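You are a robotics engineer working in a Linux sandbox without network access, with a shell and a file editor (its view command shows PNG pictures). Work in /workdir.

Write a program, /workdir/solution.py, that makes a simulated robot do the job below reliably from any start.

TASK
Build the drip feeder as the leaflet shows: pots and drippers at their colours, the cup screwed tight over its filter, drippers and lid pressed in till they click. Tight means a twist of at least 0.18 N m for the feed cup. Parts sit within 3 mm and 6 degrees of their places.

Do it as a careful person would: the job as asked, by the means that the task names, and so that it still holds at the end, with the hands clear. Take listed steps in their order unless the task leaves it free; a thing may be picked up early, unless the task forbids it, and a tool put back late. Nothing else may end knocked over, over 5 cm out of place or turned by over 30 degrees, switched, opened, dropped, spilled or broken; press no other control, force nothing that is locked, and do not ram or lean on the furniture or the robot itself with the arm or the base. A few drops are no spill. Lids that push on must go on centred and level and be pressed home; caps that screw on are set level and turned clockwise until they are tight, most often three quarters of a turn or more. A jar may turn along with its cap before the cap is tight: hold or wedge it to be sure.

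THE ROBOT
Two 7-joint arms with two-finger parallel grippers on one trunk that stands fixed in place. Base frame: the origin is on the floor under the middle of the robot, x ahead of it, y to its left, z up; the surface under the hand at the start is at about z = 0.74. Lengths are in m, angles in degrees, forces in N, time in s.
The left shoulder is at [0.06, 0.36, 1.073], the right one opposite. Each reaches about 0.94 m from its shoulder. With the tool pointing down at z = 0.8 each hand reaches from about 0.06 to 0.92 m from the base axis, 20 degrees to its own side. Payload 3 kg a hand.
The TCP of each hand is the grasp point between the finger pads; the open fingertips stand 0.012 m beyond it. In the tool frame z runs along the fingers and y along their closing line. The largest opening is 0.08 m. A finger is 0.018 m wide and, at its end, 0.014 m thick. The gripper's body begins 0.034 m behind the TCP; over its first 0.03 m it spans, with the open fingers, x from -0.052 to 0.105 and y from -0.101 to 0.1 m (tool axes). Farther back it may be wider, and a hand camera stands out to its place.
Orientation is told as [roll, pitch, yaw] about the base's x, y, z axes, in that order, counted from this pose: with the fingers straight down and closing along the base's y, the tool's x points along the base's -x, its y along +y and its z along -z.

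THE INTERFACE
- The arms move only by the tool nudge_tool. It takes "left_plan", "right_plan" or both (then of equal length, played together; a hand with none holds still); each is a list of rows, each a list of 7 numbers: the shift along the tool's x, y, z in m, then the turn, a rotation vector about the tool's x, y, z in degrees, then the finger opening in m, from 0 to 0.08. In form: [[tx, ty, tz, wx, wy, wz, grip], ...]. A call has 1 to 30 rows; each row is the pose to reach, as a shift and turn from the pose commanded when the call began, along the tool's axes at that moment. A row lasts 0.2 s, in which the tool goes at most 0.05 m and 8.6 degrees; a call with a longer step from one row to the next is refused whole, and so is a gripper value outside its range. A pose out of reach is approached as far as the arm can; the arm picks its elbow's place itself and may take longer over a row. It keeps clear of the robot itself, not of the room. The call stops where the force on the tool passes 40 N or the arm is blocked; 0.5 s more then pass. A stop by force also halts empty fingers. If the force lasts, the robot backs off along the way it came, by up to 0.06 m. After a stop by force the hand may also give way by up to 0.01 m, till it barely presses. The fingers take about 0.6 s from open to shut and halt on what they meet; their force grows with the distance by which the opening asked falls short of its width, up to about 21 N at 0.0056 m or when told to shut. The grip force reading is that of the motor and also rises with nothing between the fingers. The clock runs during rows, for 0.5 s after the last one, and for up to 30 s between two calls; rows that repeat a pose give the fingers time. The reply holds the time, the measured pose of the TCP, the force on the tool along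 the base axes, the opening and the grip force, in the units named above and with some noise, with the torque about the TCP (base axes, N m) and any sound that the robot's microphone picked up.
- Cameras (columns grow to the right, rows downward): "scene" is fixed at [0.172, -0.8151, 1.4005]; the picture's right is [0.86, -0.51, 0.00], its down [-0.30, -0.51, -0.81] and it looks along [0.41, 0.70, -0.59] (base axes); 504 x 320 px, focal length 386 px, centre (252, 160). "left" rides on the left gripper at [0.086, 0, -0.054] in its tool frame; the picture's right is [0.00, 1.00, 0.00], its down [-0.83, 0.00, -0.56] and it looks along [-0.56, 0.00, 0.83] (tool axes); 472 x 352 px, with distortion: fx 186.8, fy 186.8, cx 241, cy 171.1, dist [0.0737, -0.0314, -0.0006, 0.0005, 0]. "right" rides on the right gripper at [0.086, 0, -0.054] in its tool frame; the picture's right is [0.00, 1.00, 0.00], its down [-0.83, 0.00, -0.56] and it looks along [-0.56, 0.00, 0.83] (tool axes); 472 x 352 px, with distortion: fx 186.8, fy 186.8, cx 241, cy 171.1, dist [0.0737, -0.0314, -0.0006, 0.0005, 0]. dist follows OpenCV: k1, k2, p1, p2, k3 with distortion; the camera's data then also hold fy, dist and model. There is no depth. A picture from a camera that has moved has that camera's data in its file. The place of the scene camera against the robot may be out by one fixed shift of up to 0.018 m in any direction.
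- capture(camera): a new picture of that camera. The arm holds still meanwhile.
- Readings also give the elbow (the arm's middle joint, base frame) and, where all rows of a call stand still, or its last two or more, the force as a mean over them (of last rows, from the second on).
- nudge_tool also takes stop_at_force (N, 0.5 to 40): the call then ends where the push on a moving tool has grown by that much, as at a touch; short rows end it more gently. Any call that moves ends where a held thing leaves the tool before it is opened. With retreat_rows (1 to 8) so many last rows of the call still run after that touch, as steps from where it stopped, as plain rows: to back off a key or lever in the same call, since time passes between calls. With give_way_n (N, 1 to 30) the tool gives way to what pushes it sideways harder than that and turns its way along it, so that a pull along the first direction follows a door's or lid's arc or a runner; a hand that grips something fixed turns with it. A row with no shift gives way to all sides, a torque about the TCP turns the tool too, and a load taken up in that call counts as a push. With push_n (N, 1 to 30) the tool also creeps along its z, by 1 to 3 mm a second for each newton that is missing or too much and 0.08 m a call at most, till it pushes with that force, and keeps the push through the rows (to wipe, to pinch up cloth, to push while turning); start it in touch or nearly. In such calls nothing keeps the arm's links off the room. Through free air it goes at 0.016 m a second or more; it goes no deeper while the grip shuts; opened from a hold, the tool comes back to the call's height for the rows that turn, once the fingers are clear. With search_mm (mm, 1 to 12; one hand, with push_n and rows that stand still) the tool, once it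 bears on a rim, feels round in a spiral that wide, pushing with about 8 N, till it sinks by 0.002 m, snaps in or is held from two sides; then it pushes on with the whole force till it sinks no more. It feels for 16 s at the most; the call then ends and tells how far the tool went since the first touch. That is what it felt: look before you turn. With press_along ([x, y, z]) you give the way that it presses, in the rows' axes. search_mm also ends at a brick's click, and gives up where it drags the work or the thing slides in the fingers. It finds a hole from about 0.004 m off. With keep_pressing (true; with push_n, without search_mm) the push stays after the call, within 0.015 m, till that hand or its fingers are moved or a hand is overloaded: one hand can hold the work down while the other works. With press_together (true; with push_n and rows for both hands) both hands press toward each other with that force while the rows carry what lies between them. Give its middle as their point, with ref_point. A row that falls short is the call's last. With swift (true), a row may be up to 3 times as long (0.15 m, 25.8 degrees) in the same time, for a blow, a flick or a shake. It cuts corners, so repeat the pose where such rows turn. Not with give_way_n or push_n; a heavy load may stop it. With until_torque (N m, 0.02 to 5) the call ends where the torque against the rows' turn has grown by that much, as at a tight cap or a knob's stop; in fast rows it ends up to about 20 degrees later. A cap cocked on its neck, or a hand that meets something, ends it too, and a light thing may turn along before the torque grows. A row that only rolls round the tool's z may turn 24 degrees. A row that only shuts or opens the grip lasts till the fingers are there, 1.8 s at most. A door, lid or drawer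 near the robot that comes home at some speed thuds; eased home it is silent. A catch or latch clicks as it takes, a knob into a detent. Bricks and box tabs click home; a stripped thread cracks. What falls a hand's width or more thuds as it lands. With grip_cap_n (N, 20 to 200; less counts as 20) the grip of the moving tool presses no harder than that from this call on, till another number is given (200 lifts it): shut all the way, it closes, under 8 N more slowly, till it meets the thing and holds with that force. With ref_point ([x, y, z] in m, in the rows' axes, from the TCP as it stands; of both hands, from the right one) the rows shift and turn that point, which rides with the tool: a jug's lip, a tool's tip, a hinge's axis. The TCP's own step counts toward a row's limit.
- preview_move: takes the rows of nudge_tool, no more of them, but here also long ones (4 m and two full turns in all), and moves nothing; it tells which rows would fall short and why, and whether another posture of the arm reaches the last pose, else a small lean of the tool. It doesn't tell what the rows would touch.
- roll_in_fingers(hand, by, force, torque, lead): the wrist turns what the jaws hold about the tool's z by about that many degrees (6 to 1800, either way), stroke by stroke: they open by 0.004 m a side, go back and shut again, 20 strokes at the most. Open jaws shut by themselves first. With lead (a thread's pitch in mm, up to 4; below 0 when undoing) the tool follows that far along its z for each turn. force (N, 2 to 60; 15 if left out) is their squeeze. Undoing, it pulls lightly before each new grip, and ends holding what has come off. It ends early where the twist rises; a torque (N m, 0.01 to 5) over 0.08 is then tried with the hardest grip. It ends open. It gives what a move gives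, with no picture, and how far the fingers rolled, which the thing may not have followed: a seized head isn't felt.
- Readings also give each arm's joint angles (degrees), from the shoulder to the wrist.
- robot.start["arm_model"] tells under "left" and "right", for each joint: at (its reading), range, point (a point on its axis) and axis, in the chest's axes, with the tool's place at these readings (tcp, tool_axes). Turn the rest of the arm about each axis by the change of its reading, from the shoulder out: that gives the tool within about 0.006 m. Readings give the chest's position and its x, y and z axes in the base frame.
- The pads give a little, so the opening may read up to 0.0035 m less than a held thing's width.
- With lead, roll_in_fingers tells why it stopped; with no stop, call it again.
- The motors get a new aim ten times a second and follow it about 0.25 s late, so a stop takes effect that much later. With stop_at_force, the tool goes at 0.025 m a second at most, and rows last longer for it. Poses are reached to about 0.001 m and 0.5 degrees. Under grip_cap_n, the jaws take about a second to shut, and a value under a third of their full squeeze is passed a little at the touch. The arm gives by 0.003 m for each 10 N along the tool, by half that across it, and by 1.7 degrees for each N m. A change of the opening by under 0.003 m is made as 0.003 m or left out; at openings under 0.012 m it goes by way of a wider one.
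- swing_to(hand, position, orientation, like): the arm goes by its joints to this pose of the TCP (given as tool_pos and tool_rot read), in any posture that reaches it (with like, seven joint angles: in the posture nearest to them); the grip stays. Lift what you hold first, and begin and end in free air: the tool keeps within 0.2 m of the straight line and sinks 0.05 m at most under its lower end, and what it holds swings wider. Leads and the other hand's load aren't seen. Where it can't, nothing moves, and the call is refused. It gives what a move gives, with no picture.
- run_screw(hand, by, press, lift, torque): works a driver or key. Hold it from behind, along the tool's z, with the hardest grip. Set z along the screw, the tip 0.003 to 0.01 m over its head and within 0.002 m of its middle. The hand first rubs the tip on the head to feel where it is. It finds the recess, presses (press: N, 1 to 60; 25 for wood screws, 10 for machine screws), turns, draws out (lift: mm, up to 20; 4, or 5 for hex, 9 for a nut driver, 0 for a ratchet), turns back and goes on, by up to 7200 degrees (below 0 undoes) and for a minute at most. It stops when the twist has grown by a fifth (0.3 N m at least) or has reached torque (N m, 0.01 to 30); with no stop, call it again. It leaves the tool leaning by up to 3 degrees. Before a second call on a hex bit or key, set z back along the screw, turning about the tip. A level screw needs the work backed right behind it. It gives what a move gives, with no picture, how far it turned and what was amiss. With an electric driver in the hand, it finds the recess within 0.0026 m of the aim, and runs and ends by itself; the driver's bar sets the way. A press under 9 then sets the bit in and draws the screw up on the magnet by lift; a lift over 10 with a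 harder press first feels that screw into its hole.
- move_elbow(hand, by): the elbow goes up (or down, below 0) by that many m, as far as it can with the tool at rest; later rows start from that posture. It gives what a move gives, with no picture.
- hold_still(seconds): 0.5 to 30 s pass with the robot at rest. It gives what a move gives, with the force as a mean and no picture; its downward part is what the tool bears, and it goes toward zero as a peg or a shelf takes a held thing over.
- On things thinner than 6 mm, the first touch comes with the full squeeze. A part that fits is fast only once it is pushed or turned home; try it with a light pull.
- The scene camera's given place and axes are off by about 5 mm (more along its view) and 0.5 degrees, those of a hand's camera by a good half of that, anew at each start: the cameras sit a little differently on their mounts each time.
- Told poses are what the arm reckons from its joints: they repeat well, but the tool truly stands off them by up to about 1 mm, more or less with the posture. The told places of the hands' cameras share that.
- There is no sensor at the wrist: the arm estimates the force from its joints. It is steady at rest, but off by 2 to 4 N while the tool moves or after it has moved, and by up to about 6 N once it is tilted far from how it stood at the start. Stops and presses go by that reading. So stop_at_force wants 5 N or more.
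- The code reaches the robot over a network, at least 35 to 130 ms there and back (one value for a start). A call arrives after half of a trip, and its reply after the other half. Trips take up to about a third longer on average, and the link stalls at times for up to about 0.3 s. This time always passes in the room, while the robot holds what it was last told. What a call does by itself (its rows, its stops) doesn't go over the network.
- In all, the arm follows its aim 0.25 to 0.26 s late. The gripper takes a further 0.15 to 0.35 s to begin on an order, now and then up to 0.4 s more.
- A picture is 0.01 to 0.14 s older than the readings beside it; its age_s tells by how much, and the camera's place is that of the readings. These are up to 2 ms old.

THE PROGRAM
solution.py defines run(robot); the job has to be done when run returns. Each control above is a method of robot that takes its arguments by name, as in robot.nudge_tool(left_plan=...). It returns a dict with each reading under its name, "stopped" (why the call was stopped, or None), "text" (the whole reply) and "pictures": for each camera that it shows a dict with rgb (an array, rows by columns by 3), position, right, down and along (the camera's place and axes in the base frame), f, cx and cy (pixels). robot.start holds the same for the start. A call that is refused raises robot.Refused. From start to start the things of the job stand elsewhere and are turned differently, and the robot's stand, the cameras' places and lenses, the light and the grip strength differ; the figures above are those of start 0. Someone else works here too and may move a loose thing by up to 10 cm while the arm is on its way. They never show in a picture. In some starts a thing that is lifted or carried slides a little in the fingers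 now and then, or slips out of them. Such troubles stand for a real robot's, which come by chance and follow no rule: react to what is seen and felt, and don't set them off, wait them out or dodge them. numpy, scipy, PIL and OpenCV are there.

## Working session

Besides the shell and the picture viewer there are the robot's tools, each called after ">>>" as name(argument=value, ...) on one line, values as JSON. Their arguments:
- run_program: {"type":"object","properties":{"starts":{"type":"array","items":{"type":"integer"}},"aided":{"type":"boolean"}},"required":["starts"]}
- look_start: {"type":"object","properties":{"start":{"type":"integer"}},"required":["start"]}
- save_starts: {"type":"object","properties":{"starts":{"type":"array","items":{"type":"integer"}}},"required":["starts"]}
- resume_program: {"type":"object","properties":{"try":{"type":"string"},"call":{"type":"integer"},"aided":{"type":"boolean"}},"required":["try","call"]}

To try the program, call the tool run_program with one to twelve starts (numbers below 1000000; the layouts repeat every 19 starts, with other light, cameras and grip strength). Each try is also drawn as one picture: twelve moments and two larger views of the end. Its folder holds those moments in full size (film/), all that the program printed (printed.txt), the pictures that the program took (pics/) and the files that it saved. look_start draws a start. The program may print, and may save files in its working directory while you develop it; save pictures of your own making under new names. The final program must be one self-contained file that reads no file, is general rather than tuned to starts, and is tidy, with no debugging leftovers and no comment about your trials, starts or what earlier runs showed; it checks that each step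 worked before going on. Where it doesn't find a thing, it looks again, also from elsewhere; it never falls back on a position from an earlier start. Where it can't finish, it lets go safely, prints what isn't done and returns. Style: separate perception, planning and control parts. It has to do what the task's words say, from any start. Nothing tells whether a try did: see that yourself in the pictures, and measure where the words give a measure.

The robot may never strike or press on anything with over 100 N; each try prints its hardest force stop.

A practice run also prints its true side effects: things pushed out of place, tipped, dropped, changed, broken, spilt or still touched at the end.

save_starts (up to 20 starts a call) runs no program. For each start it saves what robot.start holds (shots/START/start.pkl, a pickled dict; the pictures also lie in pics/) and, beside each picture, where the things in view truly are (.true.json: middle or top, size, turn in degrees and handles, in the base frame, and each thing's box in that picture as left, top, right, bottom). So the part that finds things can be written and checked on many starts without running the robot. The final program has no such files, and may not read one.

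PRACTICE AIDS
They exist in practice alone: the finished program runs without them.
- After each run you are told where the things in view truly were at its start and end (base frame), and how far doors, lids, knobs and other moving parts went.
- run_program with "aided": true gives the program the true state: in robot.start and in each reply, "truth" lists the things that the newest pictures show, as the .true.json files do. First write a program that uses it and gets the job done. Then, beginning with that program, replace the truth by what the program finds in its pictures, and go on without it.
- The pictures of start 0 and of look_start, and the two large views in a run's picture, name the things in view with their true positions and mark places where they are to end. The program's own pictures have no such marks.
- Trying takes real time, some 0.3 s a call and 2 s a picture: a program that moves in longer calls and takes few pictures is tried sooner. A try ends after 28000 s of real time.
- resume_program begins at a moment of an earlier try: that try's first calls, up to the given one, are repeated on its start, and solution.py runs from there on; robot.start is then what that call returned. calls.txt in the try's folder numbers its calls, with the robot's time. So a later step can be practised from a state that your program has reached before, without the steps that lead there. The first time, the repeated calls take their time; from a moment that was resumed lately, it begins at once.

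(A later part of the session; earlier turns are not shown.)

```bash
cd /workdir; ls; ls dev dev/parts; wc -l dev/parts/*; cat dev/mk.sh
```

```text
__pycache__
dev
pics
runs
shots
solution.py
start0
view
dev:
_lib.py
ba.py
base.py
c1.py
c2.py
cal005.pkl
colours.pkl
data.py
dbg.py
dump.py
e1.py
e2.py
e3.py
e4.py
e5.py
e6.py
e7.py
e8.py
e_.py
ed.py
exp.py
expB.py
expC.py
fm.py
found.pkl
ins.py
kin.py
lg.sh
m2.py
m3.py
meas.py
mini.py
mk.sh
model8.py
mont.py
o1.txt
ov.py
parts
r1.py
r2.py
r3.py
r4.py
r5.py
r6.py
r7.py
r8.py
rp.py
s1.py
sf.py
t1.py
t2.py
t3.out
t3.py
t4.py
t5.py
t6.py
t7.py
t8.py
x1.py

dev/parts:
p0_head.py
p1_geometry.py
p2_models.py
p3_view.py
p4_fit.py
p4_search.py
p4_world.py
p5_arm.py
p6_plan.py
p7_control.py
p8_job.py
    34 dev/parts/p0_head.py
   186 dev/parts/p1_geometry.py
   219 dev/parts/p2_models.py
   105 dev/parts/p3_view.py
   146 dev/parts/p4_fit.py
   201 dev/parts/p4_search.py
    95 dev/parts/p4_world.py
   150 dev/parts/p5_arm.py
   291 dev/parts/p6_plan.py
   227 dev/parts/p7_control.py
   445 dev/parts/p8_job.py
  2099 total
#!/bin/bash
cd /workdir; cat dev/parts/p*.py > solution.py; [ "$1" = final ] || cat dev/dbg.py >> solution.py; python3 -m py_compile solution.py
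```

```bash
cd /workdir; cat dev/parts/p7_control.py
```

```text
# ======================================================================================
# Control
# ======================================================================================

def other_hand(hand):
    return HANDS[1 - HANDS.index(hand)]


ARM_STIFFNESS = 2200.0      # in N/m, along the tool
PROBES = [turn(z=bearing)[:3, 0] * radius for radius, bearings in (
    (0.0, [0]), (0.0016, [180, 0, 120, 300, 240, 60]), (0.003, range(180, 540, 30))) for bearing in bearings]


class Hands:
    """Moves the arms and keeps the newest readings, and the poses that the tools are told to hold."""

    def __init__(self, robot):
        self.robot, self.readings, self.clicks = robot, dict(robot.start), 0
        self.asked = {hand: min(self.width(hand), 0.08) for hand in HANDS}
        self.aims = {hand: self.tool(hand) for hand in HANDS}

    def tool(self, hand):
        return tool_pose(self.readings[hand + "_tool_pos"], self.readings[hand + "_tool_rot"])

    def posture(self, hand):
        return np.radians(self.readings[hand + "_joint angles"])

    def width(self, hand):
        return self.readings[hand + "_grip_width"]

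    def call(self, name, mover, aim, **arguments):
        """Runs a control that leaves a hand aiming at a pose, or else, as after any stop, at where it has come to."""
        try:
            reply = getattr(self.robot, name)(**arguments)
        except self.robot.Refused as refusal:
            raise NoWay(f"{name} was refused: {refusal}") from None
        self.readings.update(reply)
        self.aims[mover] = self.tool(mover) if aim is None or reply["stopped"] else aim
        self.clicks += any(line.startswith("heard") and ("snap" in line or "click" in line)
                           for line in reply["text"].splitlines())
        if "left the tool" in (reply["stopped"] or ""):
            raise Slipped("it slipped out of the fingers")
        return reply

    def nudge(self, hand, tools, **options):
        """Follows a run of tool poses, one to a row; gives why it was stopped, if it was."""
        rows = [[*step[:3, 3].tolist(), *rotation_vector(step).tolist(), float(self.asked[hand])]
                for step in inverse(self.aims[hand]) @ np.array(tools)]
        return self.call("nudge_tool", hand, tools[-1], **{hand + "_plan": rows}, **options)["stopped"]

    def pause(self, hand):
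        self.nudge(hand, [self.aims[hand]])

    def slide(self, hand, goal, speed, **options):
        """Goes straight to a pose, easing in and out, and settles there; gives why it was stopped, if it was."""
        step = inverse(self.aims[hand]) @ goal
        step = np.r_[step[:3, 3], rotation_vector(step)]
        length = max(np.linalg.norm(step[:3]) / (0.2 * speed), np.linalg.norm(step[3:]) / 4.0)
        shares = [*eased(int(np.clip(np.ceil(length), 1, 28))), 1, 1]
        return self.nudge(hand, [self.aims[hand] @ moved_by(share * step) for share in shares], **options)

    def move(self, hand, goal, speed=0.08, **options):
        """Slides to a pose through free air; a light touch that does not come again was the arm's own friction."""
        stops = 0
        for _ in range(3):
            stops += bool(self.slide(hand, goal, speed, **options))
            miss = np.linalg.norm(self.tool(hand)[:3, 3] - goal[:3, 3])
            if miss < 0.0015:
                return
            if stops > bool(options):
                raise Bumped(f"the {hand} hand was stopped {1000 * miss:.0f} mm short")
            self.aims[hand] = self.tool(hand)
        if miss > 0.005:
            raise Trouble(f"the {hand} hand ended {1000 * miss:.0f} mm short")

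    def lower(self, hand, goal, speed=0.014, force=7.0):
        """Slides down to a pose, or to a touch that resists a firmer push too; gives how far above the tool stayed."""
        for pace, push in (speed, force), (0.005, force + 5.0):
            stopped = self.slide(hand, goal, pace, stop_at_force=push)
            short = (self.tool(hand) - goal)[2, 3]
            if not stopped or short < 0.003:
                break
        return short

    def press(self, hand, force):
        """Bears slowly down, through the arm's give, with at most about that force, and eases off again."""
        if not self.slide(hand, raised(self.tool(hand), -force / ARM_STIFFNESS), 0.004, stop_at_force=force):
            self.slide(hand, self.tool(hand), 0.03)

    def probe(self, hand, tool):
        """Dips lightly past a rim, at places round a tool pose, to find the opening; gives the shift to it."""
        shorts = []
        for offset in PROBES:
            shorts.append(self.dip(hand, shift(*offset) @ tool, bool(shorts)))
            if shorts[-1] < 0.0013 or np.ptp(shorts) > 0.0022:
                break
        best = shift(*PROBES[np.argmin(shorts)])
        if min(shorts) < shorts[-1]:
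            self.dip(hand, best @ tool, True)
        return best

    def dip(self, hand, tool, hop):
        """Goes a little under a tool pose, if need be with a hop to over it; gives how far above the tool stayed."""
        goal, over = raised(tool, -0.0035), raised(tool, 0.005)
        if hop:
            self.nudge(hand, [raised(self.aims[hand], (over - self.aims[hand])[2, 3])] * 3 + [over] * 2)
        self.slide(hand, goal, 0.01)
        return (self.tool(hand) - goal)[2, 3]

    def wiggle(self, hand, way):
        """Rocks to and fro along a way, while bearing lightly down."""
        tool, shares = raised(self.tool(hand), -0.003), np.sin(np.linspace(0, 4 * np.pi, 25)) * np.linspace(0.5, 1, 25)
        self.nudge(hand, [shift(*share * way) @ tool for share in shares])

    def glide(self, hand, tools):
        """Follows a run of tool poses through free air; gives whether the tool has kept to it."""
        stopped = self.nudge(hand, tools)
        if stopped:
            raise Bumped(f"the {hand} arm was stopped on its way ({stopped})")
        miss = inverse(self.tool(hand)) @ tools[-1]
        if np.linalg.norm(miss[:3, 3]) < 0.003 and np.linalg.norm(rotation_vector(miss)) < 2:
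            return True
        self.aims[hand] = self.tool(hand)
        return False

    def swing(self, hand, goal, posture):
        orientation = Rotation.from_matrix((goal @ FINGERS_DOWN)[:3, :3]).as_euler("xyz", degrees=True)
        stopped = self.call("swing_to", hand, goal, hand=hand, position=goal[:3, 3].tolist(),
                            orientation=orientation.tolist(), like=np.degrees(posture).tolist())["stopped"]
        if stopped:
            raise Bumped(f"the {hand} arm was stopped on its way ({stopped})")

    def grip(self, hand, opening):
        if abs(opening - self.asked[hand]) > 0.001:
            self.asked[hand] = opening
            self.pause(hand)
        return self.width(hand)

    def roll(self, hand, angle, torque):
        """Screws what lies between the jaws; gives how far they rolled and whether the torque was reached."""
        reply = self.call("roll_in_fingers", hand, None, hand=hand, by=angle, force=20.0, torque=torque,
                          lead=float(np.sign(angle) * THREAD_PITCH_MM))
        self.asked[hand] = min(self.width(hand), 0.08)
        return reply["fingers rolled"], "rose to the torque" in reply["text"]

    def picture(self, hand):
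        return self.robot.capture(camera=hand)["pictures"][hand]


class Pilot:
    """Takes the hands, and what they hold, from place to place among known things."""

    def __init__(self, robot):
        self.hands = Hands(robot)
        self.arms = {hand: Arm(robot.start, hand) for hand in HANDS}
        self.cameras = {hand: Camera(robot.start["pictures"][hand], self.hands.tool(hand)) for hand in HANDS}
        self.hand, self.parked = "right", set()     # the hand at work, and those that are out of the way
        self.work = None                            # the tool pose that the hand has come down toward

    def travel(self, hand, goal, posture, things, load=np.zeros((0, 3))):
        """Swings to a pose, with the other arm out of the way; the load is given as points in the tool frame."""
        self.rise()
        self.park(other_hand(hand), things)
        self.hand = hand
        self.parked.discard(hand)
        try:
            self.follow(hand, goal, posture, things, load)
        except NoWay:
            self.arms[hand].shunned.append(posture)
            self.follow(hand, *self.arms[hand].rest(), things, load)
            self.follow(hand, goal, posture, things, load)

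    def follow(self, hand, goal, posture, things, load=np.zeros((0, 3))):
        arm = self.arms[hand]
        body = np.vstack([finger_balls(self.hands.width(hand)), PALM_BALLS, np.c_[load, np.zeros(len(load))]])
        route = plan_route(arm, self.hands.posture(hand), posture, body, things, len(load) > 0)
        for tool, joints in zip([*arm.forward(route)[0][:-1], goal], route):
            if not len(load) or not self.carry_gently(hand, joints):
                self.hands.swing(hand, tool, joints)
        self.hands.pause(hand)

    def carry_gently(self, hand, posture):
        """Goes toward a posture more slowly than a swing does; gives whether the arm has come near it."""
        glides = plan_glides(self.arms[hand], self.hands.posture(hand), posture)
        return (all(self.hands.glide(hand, tools) for tools in glides)
                and np.abs(self.hands.posture(hand) - posture).max() < 0.45)

    def park(self, hand, things):
        if hand not in self.parked:
            self.follow(hand, *self.arms[hand].rest(), things)
            self.parked.add(hand)

    def poise(self, work, height):
        """Comes down warily from hovering to a height over a tool pose."""
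        self.work = work
        self.hands.move(self.hand, raised(work, height), stop_at_force=12.0)

    def note_mishap(self):
        """Makes later plans shy of the tool pose that the hand has come down toward."""
        if self.work is not None:
            self.arms[self.hand].mishaps.append(self.work)

    def rise(self):
        """Goes straight up from the work, if the hand is down at it, and back to hovering."""
        if self.work is not None:
            tool = self.hands.tool(self.hand)
            foot = raised(tool, (self.work - tool)[2, 3])
            if (tool - foot)[2, 3] < STROKE - 0.002:
                self.hands.move(self.hand, raised(foot, STROKE), 0.05)
            self.hands.move(self.hand, self.arms[self.hand].drawn_in(raised(foot, HOVER)[None])[0])
            self.work = None

    def view(self, hand):
        return View(self.cameras[hand], self.hands.picture(hand), round(self.hands.width(hand), 4))

    def look(self, hand, target, yaw, slant, distance, things):
        """A list with one view of a target, or with none if the arm finds no way to it."""
        viewpoint = plan_viewpoint(self.arms[hand], self.cameras[hand], np.array(target), yaw, slant, distance, things)
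        if viewpoint is None:
            return []
        with suppress(Trouble):
            self.travel(hand, *viewpoint, things)
            self.hands.grip(hand, 0.08)
            return [self.view(hand)]
        return []
```

```bash
cd /workdir; cat dev/parts/p8_job.py
```

```text
# ======================================================================================
# The job
# ======================================================================================

ATTEMPTS = 14           # transfers and retries for one part
CUP_TORQUE = 0.27       # in N m, well over the 0.18 that is asked
LEAST_TURN = 270        # a cup that is tight after less than this sits cocked on its thread
# Looks of each hand: a target in the stand's frame (y toward the hand's own side), yaw, slant and distance.
SURVEY = ((0.02, 0.0, -15, 20, 0.24), (0.04, 0.02, -70, 35, 0.27), (-0.09, 0.27, 0, 15, 0.30),
          (0.07, 0.27, 0, 22, 0.28), (0.0, 0.36, 70, 25, 0.30))


class Finder:
    """Takes the cameras round the table to learn where things are."""

    def __init__(self, pilot):
        self.pilot, self.scene = pilot, None
        self.missed = {}        # where each part was last expected but not seen

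    def find_stand(self):
        for hand, x, y, yaw in (("right", 0.66, -0.08, 10), ("left", 0.68, 0.05, -25), ("right", 0.72, -0.2, 40),
                                ("left", 0.6, 0.25, 0), ("right", 0.6, -0.35, 0)):
            for view in self.pilot.look(hand, (x, y, LEVELS[1]), yaw, 18, 0.40, ()):
                found = find_stand(view)
                if found:
                    self.scene = Scene(*found)
                    self.scene.leaflet = find_leaflet([view], self.scene.board)
                    return
        raise Trouble("the stand was not found")

    def survey(self):
        """Finds the stand, calibrates each hand's camera on it, and finds the parts."""
        self.find_stand()
        scene, views = self.scene, []
        for hand in reversed(HANDS):
            side, own = self.pilot.arms[hand].side, []
            for x, y, yaw, slant, distance in SURVEY:
                target = carry(scene.stand.pose, (x, side * y, -0.005))
                own += self.pilot.look(hand, target, side * yaw, slant, distance, scene.known())
            balance_colours(own, scene.board)
            scene.stand.pose = calibrate(own, scene.stand, ())[0]
            scene.board.pose = scene.stand.pose @ shift(BOARD_X, 0.0, -STAND_THICKNESS)
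            views += own
        scene.leaflet = find_leaflet(views[::2], scene.board)
        scene.search(scene.parts, views)
        for part in scene.parts:
            if part.pose is None:
                self.find(part, 10)

    def find(self, part, looks=33):
        """Looks for a part: round about where it was lost, then all over the table, then from other sides."""
        scene, views, centre = self.scene, [], self.scene.board.middle
        points = [centre + (x, y, 0.0) for y in (-0.5, -0.25, 0.0, 0.25, 0.5) for x in (-0.22, 0.02)]
        stops = []
        if part.lost_at is not None:
            near = np.array([min(part.lost_at[0], centre[0] + 0.1), part.lost_at[1], LEVELS[1]])
            points.sort(key=lambda point: np.linalg.norm(point - near))
            stops = [(near, yaw) for yaw in (0, 50, -50)]
        stops += [(point, yaw) for yaw in (0, 60, -60) for point in points]
        for number, (point, yaw) in enumerate(stops[:looks]):
            hand = self.pilot.hand if abs(point[1]) < 0.15 else HANDS[int(point[1] < 0)]
            views += self.pilot.look(hand, point, yaw, 18, 0.28, scene.known())
            if number:
                also = [other for other in scene.lost_near(point, 0.2) if other is not part]
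                scene.search([part, *also], views[-6:])
            if part.pose is not None:
                return True
        return False

    def catch_up(self, needed):
        """Looks for a needed part if its place is not known, and for all others that have been lost from sight."""
        if needed.pose is None and not self.find(needed):
            raise Trouble(f"the {needed.name} was not found")
        for part in self.scene.lost_near(needed.middle, np.inf):
            if part.pose is None and not self.find(part, 9):
                part.lost_at = None

    def miss(self, part):
        self.missed[part] = part.middle
        part.lose(part.middle)

    def hard_to_see(self, part):
        """Whether a part has been missed at its place, and then been found there after all."""
        return part in self.missed and np.linalg.norm(self.missed[part] - part.middle) < 0.01

    def recheck(self, part, views):
        """Measures a loose part anew from close by, and sees that its neighbours are still where they were."""
        scene = self.scene
        scene.remeasure(scene.board, views, [0.0015, 0.0015, 0.0002, 0.01, 0.01, 0.1])
        fit = settle(part, views, scene.known(part))
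        if fit.share > 0.45:
            part.pose = fit.pose
        elif not self.hard_to_see(part) or fit.share < 0.15:
            self.miss(part)
            raise Trouble("it is no longer where it was")
        for other in scene.loose_near(part.middle, 0.13, part) if len(views) == 1 else ():
            if not self.hard_to_see(other) and scene.gone(other, views[0]):
                self.miss(other)
                raise Trouble(f"the {other.name} beside it is no longer where it was")

    def sees_seated(self, part):
        """Whether a part is seen in its seat, from where the hand is or else from two more sides."""
        pilot, scene = self.pilot, self.scene
        views = [pilot.view(pilot.hand)]
        if scene.seated(part, views):
            return True
        for yaw in 45, -45:
            views += pilot.look(pilot.hand, part.middle, yaw, 30, 0.2, scene.known())
        scene.remeasure(part.base, views, BASE_SPREADS)
        return scene.seated(part, views)


class Handler:
    """Takes parts up and puts them down, with one hand at a time."""

    def __init__(self, pilot, finder):
        self.pilot, self.hands, self.finder, self.scene = pilot, pilot.hands, finder, finder.scene
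        self.load, self.held = None, None       # the part in the hand and its pose in the tool frame

    @property
    def tool(self):
        return self.hands.tool(self.pilot.hand)

    def stance(self, part, grasp, drop=0.0, near=None, slack=0.001, either=False):
        """How the working hand, or either hand, best stands at a part in a given grasp."""
        arms = {hand: arm for hand, arm in self.pilot.arms.items() if either or hand == self.pilot.hand}
        things = [thing for thing in self.scene.known() if thing.name != part.name]
        station = Station(arms, part, grasp, things, drop, slack)
        stance = min((station.stance(number, near=near) for number in range(len(arms))),
                     key=lambda stance: stance.cost + 2.0 * (stance.hand != self.pilot.hand))
        if not np.isfinite(stance.cost):
            raise Trouble("there is no room for the hand")
        return stance

    def load_stance(self, goal, drop=0.0, near=None):
        grasp = single_grasp(self.load, self.held, self.hands.width(self.pilot.hand))
        return self.stance(self.load.at(goal), grasp, drop, near, 0.003)

    def go_over(self, stance):
        load = np.zeros((0, 3)) if self.load is None else carry(self.held, self.load.shape.skin)
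        self.pilot.travel(stance.hand, stance.hover, stance.posture, self.scene.known(), load)

    def pick(self, part, transfer):
        hands, stance, hand, views = self.hands, transfer.pick, transfer.pick.hand, []
        self.go_over(stance)
        for _ in range(2):
            hands.grip(hand, stance.opening)
            views.append(self.pilot.view(hand))
            self.finder.recheck(part, views)
            stance = self.stance(part, transfer.grasp, near=self.tool)
            if np.linalg.norm((stance.tool - transfer.pick.tool)[:3, 3]) > 0.015:
                raise Trouble("it lies elsewhere than it seemed to")
            self.pilot.poise(stance.tool, STROKE)
        hands.grip(hand, stance.opening)
        short = hands.lower(hand, stance.tool, 0.02, 8.0)
        width = hands.grip(hand, 0.0) if short < 0.003 else 0.0
        if abs(width - transfer.grasp.widths[0]) > 0.004:
            self.pilot.note_mishap()
            hands.grip(hand, stance.opening)
            raise Trouble(f"the grasp failed, {1000 * short:.0f} mm short and {1000 * width:.0f} mm wide")
        self.load, self.held = part, inverse(self.tool) @ part.pose
        part.lose(part.middle)
        self.pilot.rise()

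    def push(self, part, sweep):
        """Pushes a part along the surface with the shut fingers."""
        hands, hand, planned_at = self.hands, sweep.stance.hand, part.middle
        self.go_over(sweep.stance)
        hands.grip(hand, 0.0)
        self.finder.recheck(part, [self.pilot.view(hand)])
        if np.linalg.norm(part.middle - planned_at) > 0.008:
            raise Trouble("it lies elsewhere than it seemed to")
        start = shift(*(part.middle - planned_at)) @ sweep.stance.tool
        part.lose(part.middle + sweep.way)
        self.pilot.poise(start, STROKE)
        if hands.lower(hand, start) < 0.003:
            hands.slide(hand, shift(*sweep.way) @ raised(self.tool, 0.001), 0.015, stop_at_force=8.0)
            hands.move(hand, shift(*-0.004 * unit(sweep.way)) @ self.tool, 0.03)
        self.pilot.rise()

    def come_over(self, part, grasp, above, opening):
        """Brings an empty hand over a part that sits on its seat; gives the tool pose for a grasp of it."""
        self.pilot.rise()
        part.pose = raised(part.home, above)
        self.go_over(self.stance(part, grasp, either=True))
        self.scene.remeasure(part.base, [self.pilot.view(self.pilot.hand)], BASE_SPREADS)
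        part.pose = raised(part.home, above)
        tool = self.stance(part, grasp, near=self.tool).tool
        self.hands.grip(self.pilot.hand, opening)
        self.pilot.poise(tool, STROKE)
        return tool

    def let_go(self, opening):
        self.load.pose, self.load = self.tool @ self.held, None
        self.hands.grip(self.pilot.hand, opening)

    def set_down(self, goal):
        """Sets the load down on the table and sees how it has come to lie."""
        part, hand = self.load, self.pilot.hand
        self.go_over(self.load_stance(goal))
        self.held = fit_held(part, self.pilot.view(hand), self.held)
        stance = self.load_stance(goal, near=self.tool)
        self.pilot.poise(stance.tool, STROKE)
        self.pilot.poise(stance.tool, 0.012)
        self.hands.lower(hand, raised(stance.tool, -0.001))
        self.let_go(stance.opening)
        self.pilot.rise()
        fit = settle(part, [self.pilot.view(hand)], self.scene.known(part))
        part.pose = fit.pose
        if fit.share < 0.6:
            part.lose(part.middle)

    def set_aside(self):
        """Sets the load down at the free place where that is easiest."""
        part, board, things, places = self.load.at(self.tool @ self.held), self.scene.board, self.scene.known(), []
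        releases = [(0.0, release) for release, _ in stopovers(part, board, things)]
        for cost, release in releases + [(10.0, release) for release in plain_releases(part, self.held, board, things)]:
            with suppress(Trouble):
                places.append((cost + self.load_stance(release).cost, release))
        if not places:
            raise Trouble("there is no place to set it down")
        self.set_down(min(places, key=lambda place: place[0])[1])

    def align(self, above):
        """Brings the load over its seat, measuring both in the same pictures."""
        part = self.load
        self.go_over(self.load_stance(raised(part.home, above), part.drop))
        seen = False
        for _ in range(2):
            view = self.pilot.view(self.pilot.hand)
            self.held = fit_held(part, view, self.held)
            seen |= self.scene.remeasure(part.base, [view], BASE_SPREADS, [part.at(view.tool @ self.held)])
            stance = self.load_stance(raised(part.home, above), part.drop, self.tool)
            self.pilot.poise(stance.tool, min(part.depth + 0.009 - above - stance.rise, STROKE))
        if not seen:
            raise Trouble(f"the {part.base.name} is not seen where it was")
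        return stance

    def insert(self, above=0.0):
        """Lowers the load into its seat, or to a given height over it; gives the opening with which to let go."""
        part, hand, stance = self.load, self.pilot.hand, self.align(above)
        goal = self.hands.probe(hand, raised(stance.tool, part.depth - above - stance.rise)) @ stance.tool
        short = self.hands.lower(hand, raised(goal, -0.001))
        if part is self.scene.rail and short > 0.003:       # one of its ends may rest on top of its peg
            self.hands.wiggle(hand, 0.0025 * part.home[:3, 0])
            short = self.hands.lower(hand, raised(goal, -0.001))
        if short > 0.007 + part.drop - stance.rise:
            self.pilot.note_mishap()
            raise Trouble(f"it stuck {1000 * short:.0f} mm over its seat")
        return stance.opening

    def recover(self, trouble):
        """Brings the hand clear after a trouble."""
        if isinstance(trouble, Slipped) and self.load is not None:
            self.load.lose(self.tool[:3, 3])
            self.load = None
        if isinstance(trouble, Bumped):
            self.pilot.note_mishap()
            for part in self.scene.loose_near(self.tool[:3, 3], 0.2) if self.load is None else ():
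                part.lose(part.middle)
        self.pilot.rise()


class Builder:
    """Builds the feeder step by step, checking each step before the next."""

    def __init__(self, pilot, finder):
        self.pilot, self.hands, self.finder, self.scene = pilot, pilot.hands, finder, finder.scene
        self.handler = Handler(pilot, finder)
        self.clicks, self.turned = 0, 0.0       # the clicks before the present part; how far the cup has been screwed on

    @property
    def clicked(self):
        return self.hands.clicks > self.clicks

    def build(self):
        for part in self.scene.parts:
            self.fit(part)
            print(f"fitted the {part.name}")

    def fit(self, part):
        handler, setbacks, self.clicks = self.handler, 0, self.hands.clicks
        for _ in range(ATTEMPTS):
            if handler.load is None:
                self.finder.catch_up(part)
            try:
                setbacks = setbacks if handler.load else 0
                if handler.load is not None and (setbacks > 1 or handler.load is not part):
                    handler.set_aside()
                else:
                    self.advance(part)
            except Trouble as trouble:
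                print(f"{part.name}: {trouble}")
                setbacks += 1
                try:
                    handler.recover(trouble)
                except Slipped as slip:
                    handler.recover(slip)
            if part.fitted:
                return
        raise Trouble(f"the {part.name} could not be fitted")

    def advance(self, part):
        """Takes a part one transfer nearer to its seat, and fastens it once it is there."""
        scene, handler = self.scene, self.handler
        above = THREAD_START if part is scene.cup else 0.0
        if handler.load is None:
            distance, angle = misplacement(part, part.pose)
            placed = distance < 0.004 + above and angle < 7 and (part is not scene.lid or self.clicked)
            if not placed and not self.fetch(part):
                return
        if handler.load is part:
            opening = handler.insert(above)
            if part is scene.lid:
                self.press_home()
            handler.let_go(opening)
        if part is scene.cup:
            self.screw(part)
        elif part in scene.drippers and not self.clicked:
            self.click(part)
        self.pilot.rise()
        if self.finder.sees_seated(part):
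            part.fitted, part.pose = True, part.home
        else:
            part.lose(part.middle)
            raise Trouble("it is not seen in its seat")

    def fetch(self, part):
        """Picks a part up; gives whether it is then held ready for its seat, rather than set down again on the way."""
        scene = self.scene
        if self.put_aside(scene.in_the_way(part)):
            return False
        transfer = plan_transfer(self.pilot.arms, part, scene.board, scene.known(part))
        if np.isinf(transfer.cost):
            self.free(part)
            return False
        self.handler.pick(part, transfer)
        if not transfer.final:
            self.handler.set_down(transfer.goal)
        return transfer.final

    def put_aside(self, parts):
        """Moves the first of some loose parts that can be grasped to a free place; gives whether there was one."""
        for part in parts:
            transfer = plan_transfer(self.pilot.arms, part, self.scene.board, self.scene.known(part), aside=True)
            if np.isfinite(transfer.cost):
                self.handler.pick(part, transfer)
                self.handler.set_down(transfer.goal)
                return True
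        return False

    def free(self, part):
        """Makes room for the hand round a part: by moving a neighbour, or else by pushing the part into the open."""
        scene, arms = self.scene, self.pilot.arms
        near = scene.loose_near(part.middle, 0.12, part)
        if self.put_aside(other for other in near if grasp_cost(arms, part, scene.known(part, other)) < 10):
            return
        sweep = plan_sweep(arms, part, scene.known(part))
        if sweep is not None:
            self.handler.push(part, sweep)
        elif not self.put_aside(near):
            part.decoys += (part.middle,)
            part.lose(part.middle)
            raise Trouble("no grasp was found for it")

    def click(self, part):
        """Presses a part home with the shut fingers on its top."""
        tool = self.handler.come_over(part, from_above(part, part.shape.high[2] + FINGERTIP + 0.002, 0.0), 0.0, 0.0)
        self.pilot.poise(tool, 0.015)
        if self.hands.lower(self.pilot.hand, raised(tool, -0.002)) > 0.007:
            part.lose(part.middle)
            raise Trouble("it stands too high to be pressed")
        self.press_home()

    def press_home(self):
        """Presses down, harder each time, until a click has been heard."""
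        for force in 26.0, 30.0, 33.0:
            if not self.clicked:
                self.hands.press(self.pilot.hand, force)
        if not self.clicked:
            self.pilot.note_mishap()
            raise Trouble("no click was heard")

    def screw(self, part):
        """Turns the cup clockwise until the twist has risen to the torque."""
        pilot, hands = self.pilot, self.hands
        part.pose = raised(part.home, THREAD_START)
        grasp = from_above(part, part.sites[0].frame[2, 3] + 0.002, part.sites[0].width)
        if np.linalg.norm(self.handler.tool[:3, 3] - carry(part.pose, grasp.frames[0, 0, :3, 3])) > 0.012:
            self.handler.come_over(part, grasp, THREAD_START, 0.075)
        pilot.poise(self.handler.stance(part, grasp, near=self.handler.tool).tool, 0.0)
        tight, most = False, self.turned + 1440
        while not tight and self.turned < most:
            rolled, tight = hands.roll(pilot.hand, 360, CUP_TORQUE)
            self.turned += max(rolled, 30.0)
        cocked = self.turned < LEAST_TURN
        if cocked:
            hands.roll(pilot.hand, -self.turned - 120, 3 * CUP_TORQUE)
            self.turned = 0.0
        hands.grip(pilot.hand, 0.075)
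        if cocked:
            raise Trouble("it became tight too soon and was undone again")
        part.pose = part.home
        if not tight:
            part.lose(part.middle)
            raise Trouble("it did not become tight")

    def inspect(self):
        """The parts that are not seen in their seats at the end."""
        pilot, scene = self.pilot, self.scene
        unseen = [part for part in scene.parts if part is not scene.filter]
        for hand in pilot.hand, other_hand(pilot.hand):
            for yaw in 0, -40 * pilot.arms[hand].side:
                target = carry(scene.stand.pose, (0.02, 0.0, 0.11))
                views = pilot.look(hand, target, yaw, 45, 0.27, scene.known()) if unseen else []
                if views and scene.remeasure(scene.stand, views, BASE_SPREADS):
                    unseen = [part for part in unseen if not scene.seated(part, views)]
        return unseen

    def leave(self):
        """Sets down what is still held and takes the hands clear."""
        with suppress(Trouble):
            self.pilot.rise()
            if self.handler.load is not None:
                self.handler.set_aside()
        with suppress(Trouble):
            self.pilot.park(self.pilot.hand, self.scene.known())


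def run(robot):
    pilot = Pilot(robot)
    finder = Finder(pilot)
    try:
        finder.survey()
    except Trouble as trouble:
        print(f"nothing is done: {trouble}")
        return
    builder = Builder(pilot, finder)
    try:
        builder.build()
        for part in builder.inspect():
            print(f"the {part.name} is not seen in its seat at the end")
    except Trouble as trouble:
        print(f"{trouble}; not done: {', '.join(part.name for part in finder.scene.parts if not part.fitted)}")
    builder.leave()
```

```bash
cd /workdir; dev/mk.sh; cat dev/dbg.py; cat dev/lg.sh; cat dev/ins.py
```

```text
# ---- dev wrapper: log to log.txt, pictures of fits to fit_*.jpg
import pickle as _pk, time as _t, builtins as _b
_LOG=[]; _S={'n':0,'truth':{},'t0':_t.time(),'clock':0}; _PICS=[]
def _log(*a):
    _LOG.append(f"[{_S['n']} {_S['clock']:.0f}s] "+' '.join(str(x) for x in a)); open('log.txt','a').write(_LOG[-1]+'\n')
def print(*a):
    _log('PRINT',*a)
    if not str(a[0]).startswith('fitted'): _b.print(*a)
def _r(x,k=1e3,d=1): return str((np.asarray(x,float)*k).round(d).tolist()).replace(' ','')
_REC=[]
def _rec(kind,thing,views,others,**k): _REC.append(dict(kind=kind,name=thing.name,pose=thing.pose,views=[v.n for v in views],others=[(o.name,o.pose) for o in others],truth=dict(_S['truth']),**k))
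def _tr(name):
    for n,t in _S['truth'].items():
        if all(w in n for w in name.split()) and (name!='cup' or 'lid' not in n) and 'centre' in t: return t
def _err(p):
    t=_tr(p.name)
    return '' if t is None or p.pose is None else f"ERR{_r(p.middle-t['centre'])} tilt {angle_between(p.axis,UP):.1f}/{t.get('tilt')}"
_call=Hands.call
def _c(self,name,mover,aim,**a):
    _S['n']+=1
    try: return _call(self,name,mover,aim,**a)
    finally:
        r=self.readings; _S['clock']=r.get('clock',0)
        for t in r.get('truth') or []: _S['truth'][t['name']]=t
        h=a.get('hand') or ('left' if 'left_plan' in a else 'right')
        ex=[l.replace('the force on the tool changed by as much as was asked','TOUCH').split('; the commanded')[0][:220] for l in r.get('text','').split('\n') if not l.startswith(('left','right','chest','clock','stops so'))]
        o={k:v for k,v in a.items() if k in('stop_at_force','push_n','by')}
        if ex: _log('   ',name[:5],*o.values(),r[h+'_tool_pos'],r[h+'_force'],r[h+'_grip_width'],*ex)
Hands.call=_c
_pic=Hands.picture
def _p(self,hand):
    _S['n']+=1; p=_pic(self,hand); return p
Hands.picture=_p
_view=Pilot.view
def _v(self,hand):
    v=_view(self,hand); v.n=_S['n']; v.hand=hand; v.opening=round(self.hands.width(hand),4)
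    if _S['truth']: self.hands.pause(hand)
    _PICS.append(dict(n=v.n,hand=hand,told=v.told,opening=v.opening,png=cv2.imencode('.png',v.rgb.clip(0,255).round().astype(np.uint8))[1])); _S.setdefault('cams',{})[hand]=v.camera; return v
Pilot.view=_v
def _draw(tag,things,v,others=()):
    sc=2; im=cv2.resize((255*(v.rgb.clip(0,255)/255)**.75).astype(np.uint8),None,fx=sc,fy=sc,interpolation=cv2.INTER_CUBIC)
    for t in things:
        try: e=Edges(t,v,[o for o in others if o.name!=t.name],2)
        except Exception: continue
        for a,tr,u in zip(v.project(carry(t.pose,e.points)),e.trust,e.support()):
            cv2.circle(im,tuple(int(c) for c in ((a+.5)*sc-.5).round()),1,(0,255,0) if u>.5 else (255,0,255) if tr>.3 else (0,128,255),-1)
    cv2.imwrite(f"fit_{v.n:03d}_{tag}.jpg",im[:,:,::-1])
_fp=fit_pose; _LAST=[]
def fit_pose(*a,**k):
    f=_fp(*a,**k); _LAST.append(f); del _LAST[:-4]; return f
_fh=fit_held
def fit_held(part,view,held):
    _rec('held',part.at(view.tool@held),[view],()); h=_fh(part,view,held); d=h@shift(*part.shape.middle); d0=held@shift(*part.shape.middle)
    _log('  held',part.name,'shares',_r([f.share for f in _LAST[-2:]],1,2),'d',_r((d-d0)[:3,3]),_r(rotation_vector(h@inverse(held)),1),_err(part.at(view.tool@h)))
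    _draw('held',[part.at(view.tool@h)],view); return h
_rm=Scene.remeasure
def _rem(self,thing,views,spreads,hidden_by=()):
    _rec('base',thing,views,[*self.known(thing),*hidden_by]); p0=thing.pose; ok=_rm(self,thing,views,spreads,hidden_by); f=_LAST[-1] if _LAST[-1].share>_LAST[-2].share+.02 else _LAST[-2]
    _log('  remeasure',thing.name,ok,round(f.share,2),round(f.seen,2),_r((f.pose-p0)[:3,3]),_r(rotation_vector(f.pose@inverse(p0)),1),_err(thing) if thing.name not in('board','stand') else _r(thing.pose[:3,3]))
    if thing.name!='board': _draw('base',[thing.at(f.pose),*hidden_by],views[-1],[*self.known(),*hidden_by])
    return ok
Scene.remeasure=_rem
_se=Scene.seated
def _sea(self,part,views):
    _rec('seat',part.at(part.home),views,self.known(part)); ok=_se(self,part,views); f=_LAST[-1]
    _log('  seated',part.name,ok,round(f.share,2),round(f.seen,2),_r(part.at(f.pose).middle-part.at(part.home).middle),round(misplacement(part,f.pose)[1],1),_err(part.at(part.home)))
    if not ok: _draw('seat'+part.name.replace(' ',''),[part.at(f.pose)],views[0],self.known())
    return ok
Scene.seated=_sea
_st=settle
def settle(thing,views,others,*a):
    f=_st(thing,views,others,*a)
    if not a: _rec('settle',thing,views,others); _log('  settle',thing.name,round(f.share,2),f.doubt,_r(thing.at(f.pose).middle-thing.middle),_err(thing.at(f.pose))); _draw('part',[thing.at(f.pose)],views[-1],others)
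    return f
_sr=search
def search(thing,views,others):
    f=_sr(thing,views,others)
    _log(' search',thing.name,None if f is None else f"{f.share:.2f} {_r(thing.at(f.pose).middle,1,3)} {angle_between(f.pose[:3,2],UP):.0f} {_err(thing.at(f.pose))}")
    _rec('search',thing,views,others,found=None if f is None else f.pose)
    return f
_pt=plan_transfer
def plan_transfer(arms,part,*a,**k):
    t0=_t.time(); t=_pt(arms,part,*a,**k)
    _log('PLAN',part.name,'NONE' if np.isinf(t.cost) else f"{t.pick.hand} c{t.cost:.1f} tilt{angle_between(t.pick.tool[:3,2],-UP):.0f} lean{angle_between(t.grasp.frames[0,0,:3,2],-UP):.0f} w{t.grasp.widths[0]*1e3:.0f}/{t.pick.opening*1e3:.0f} final={t.final}",f'{_t.time()-t0:.1f}s'); return t
_ps=plan_sweep
def plan_sweep(arms,part,*a):
    t0=_t.time(); s=_ps(arms,part,*a); _log('SWEEP',part.name,None if s is None else (s.stance.hand,round(s.stance.cost,1),_r(s.stance.tool[:3,3]),_r(s.stance.tool[:3,2],1,2),_r(s.way)),f'{_t.time()-t0:.1f}s'); return s
_pr=plan_route
def plan_route(arm,start,goal,*a):
    try: return _pr(arm,start,goal,*a)
    except Trouble: _log('  NOROUTE',_r(np.degrees(start),1,0),_r(np.degrees(goal),1,0)); raise
_sw=Hands.swing
def _swg(self,hand,goal,posture):
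    try: _sw(self,hand,goal,posture)
    except Trouble as e: _log('  NOSWING',hand,e,_r(np.degrees(self.posture(hand)),1,0),_r(np.degrees(posture),1,0)); raise
    d=np.degrees(np.abs(self.posture(hand)-posture)).max()
    if d>12: _log('  posture off',hand,_r(np.degrees(self.posture(hand)),1,0),_r(np.degrees(posture),1,0))
Hands.swing=_swg
_cg=Pilot.carry_gently
def _cgg(self,hand,posture):
    ok=_cg(self,hand,posture); _log('      carry',ok,_r(self.hands.tool(hand)[:3,3],1,3),_r(np.degrees(self.hands.posture(hand)-posture),1,0)); return ok
Pilot.carry_gently=_cgg
_cal=calibrate
def calibrate(views,*a):
    r=_cal(views,*a); e=views[0].camera.error; _log('calibrate',_r(e[:3,3]),_r(rotation_vector(e),1,2),round(r[1],2),_r(r[0][:3,3]),_r(views[0].camera.balance,1,2)); return r
_run=run
def run(robot):
    for t in robot.start.get('truth') or []: _S['truth'][t['name']]=t
    try: _run(robot)
    finally:
        _log('END real',round(_t.time()-_S['t0']),'cpu',round(_t.process_time()),'MB',__import__('resource').getrusage(0).ru_maxrss//1024)
        _pk.dump(dict(rec=_REC,start={k:v for k,v in robot.start.items() if k!='truth'},cams={h:(c.error,c.balance) for h,c in _S['cams'].items()},views={v['n']:v for v in _PICS}),open('rec.pkl','wb'))
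_mv=Hands.slide
def _m(self,hand,goal,speed,**o):
    r=_mv(self,hand,goal,speed,**o); d=self.tool(hand)-goal
    if not r: _log('      slide miss',_r(d[:3,3]),_r(rotation_vector(self.tool(hand)@inverse(goal)),1,2),*o.values())
    return r
Hands.slide=_m
_dp=Hands.dip
def _dip(self,hand,tool,hop):
    s=_dp(self,hand,tool,hop); _log('    dip',_r(tool[:3,3]),_r(s)); return s
Hands.dip=_dip
_wg=Hands.wiggle
def _wig(self,hand,way):
    t=self.tool(hand); _wg(self,hand,way); _log('    wiggle',_r((self.tool(hand)-t)[:3,3]))
Hands.wiggle=_wig
_gl=Hands.glide
def _gli(self,hand,tools):
    ok=_gl(self,hand,tools)
    if not ok: _log('    glide off',_r((self.tool(hand)-tools[-1])[:3,3]),_r(rotation_vector(self.tool(hand)@inverse(tools[-1])),1))
    return ok
Hands.glide=_gli
#!/bin/bash
# lg.sh run pattern before after
grep -v "remeasure board\|slide miss\|carry True" /workdir/runs/$1/log.txt | grep -m${5:-1} -B${3:-8} -A${4:-4} "$2" | cut -c1-170
import re,glob,sys,collections
out=collections.defaultdict(list)
for f in sorted(sum((glob.glob(f'/workdir/runs/{p}/log.txt') for p in sys.argv[1:]),[])):
    L=open(f).read().split('\n'); i=0
    for i,l in enumerate(L):
        m=re.search(r'held (.*) shares',l)
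        if m and i+1<len(L) and 'remeasure' in L[i+1]:
            seq=[]; second=False
            for k in L[i+2:]:
                if ' held ' in k: break
                if re.search('seated|PRINT|remeasure|roll_|settle',k): second=True; break
                t=re.search(r'nudge ([\d.]+) \[([^\]]*)\] \[([^\]]*)\]',k)
                if t:
                    z=t.group(2).split(', ')[2]; w=re.search(r'first touch: \[([^\]]*)\]',k)
                    seq.append(f"{float(t.group(1)):.0f}N@{float(z)*1e3:.1f}"+(' went'+str([round(float(x)*1e3,1) for x in w.group(1).split(',')]).replace(' ','') if w else '')+('!' if 'snap' in k else ''))
                t=re.search(r'slide miss \[[^,]*,[^,]*,([^\]]*)\] \S+ (7|12).0',k)
                if t and (t.group(2)=='7' or abs(float(t.group(1)))>1.5): seq.append(f"m{t.group(1)}")
            if second: out[m.group(1).split()[-1]].append((f.split('/')[-2].replace('_start','/'),seq))
for k,v in out.items():
    print('==',k,len(v),'plain',sum(len(s)<=1 for _,s in v))
    if k!='lid':
        for n,s in v:
            if len(s)>2: print('  ',n,' '.join(s))
```

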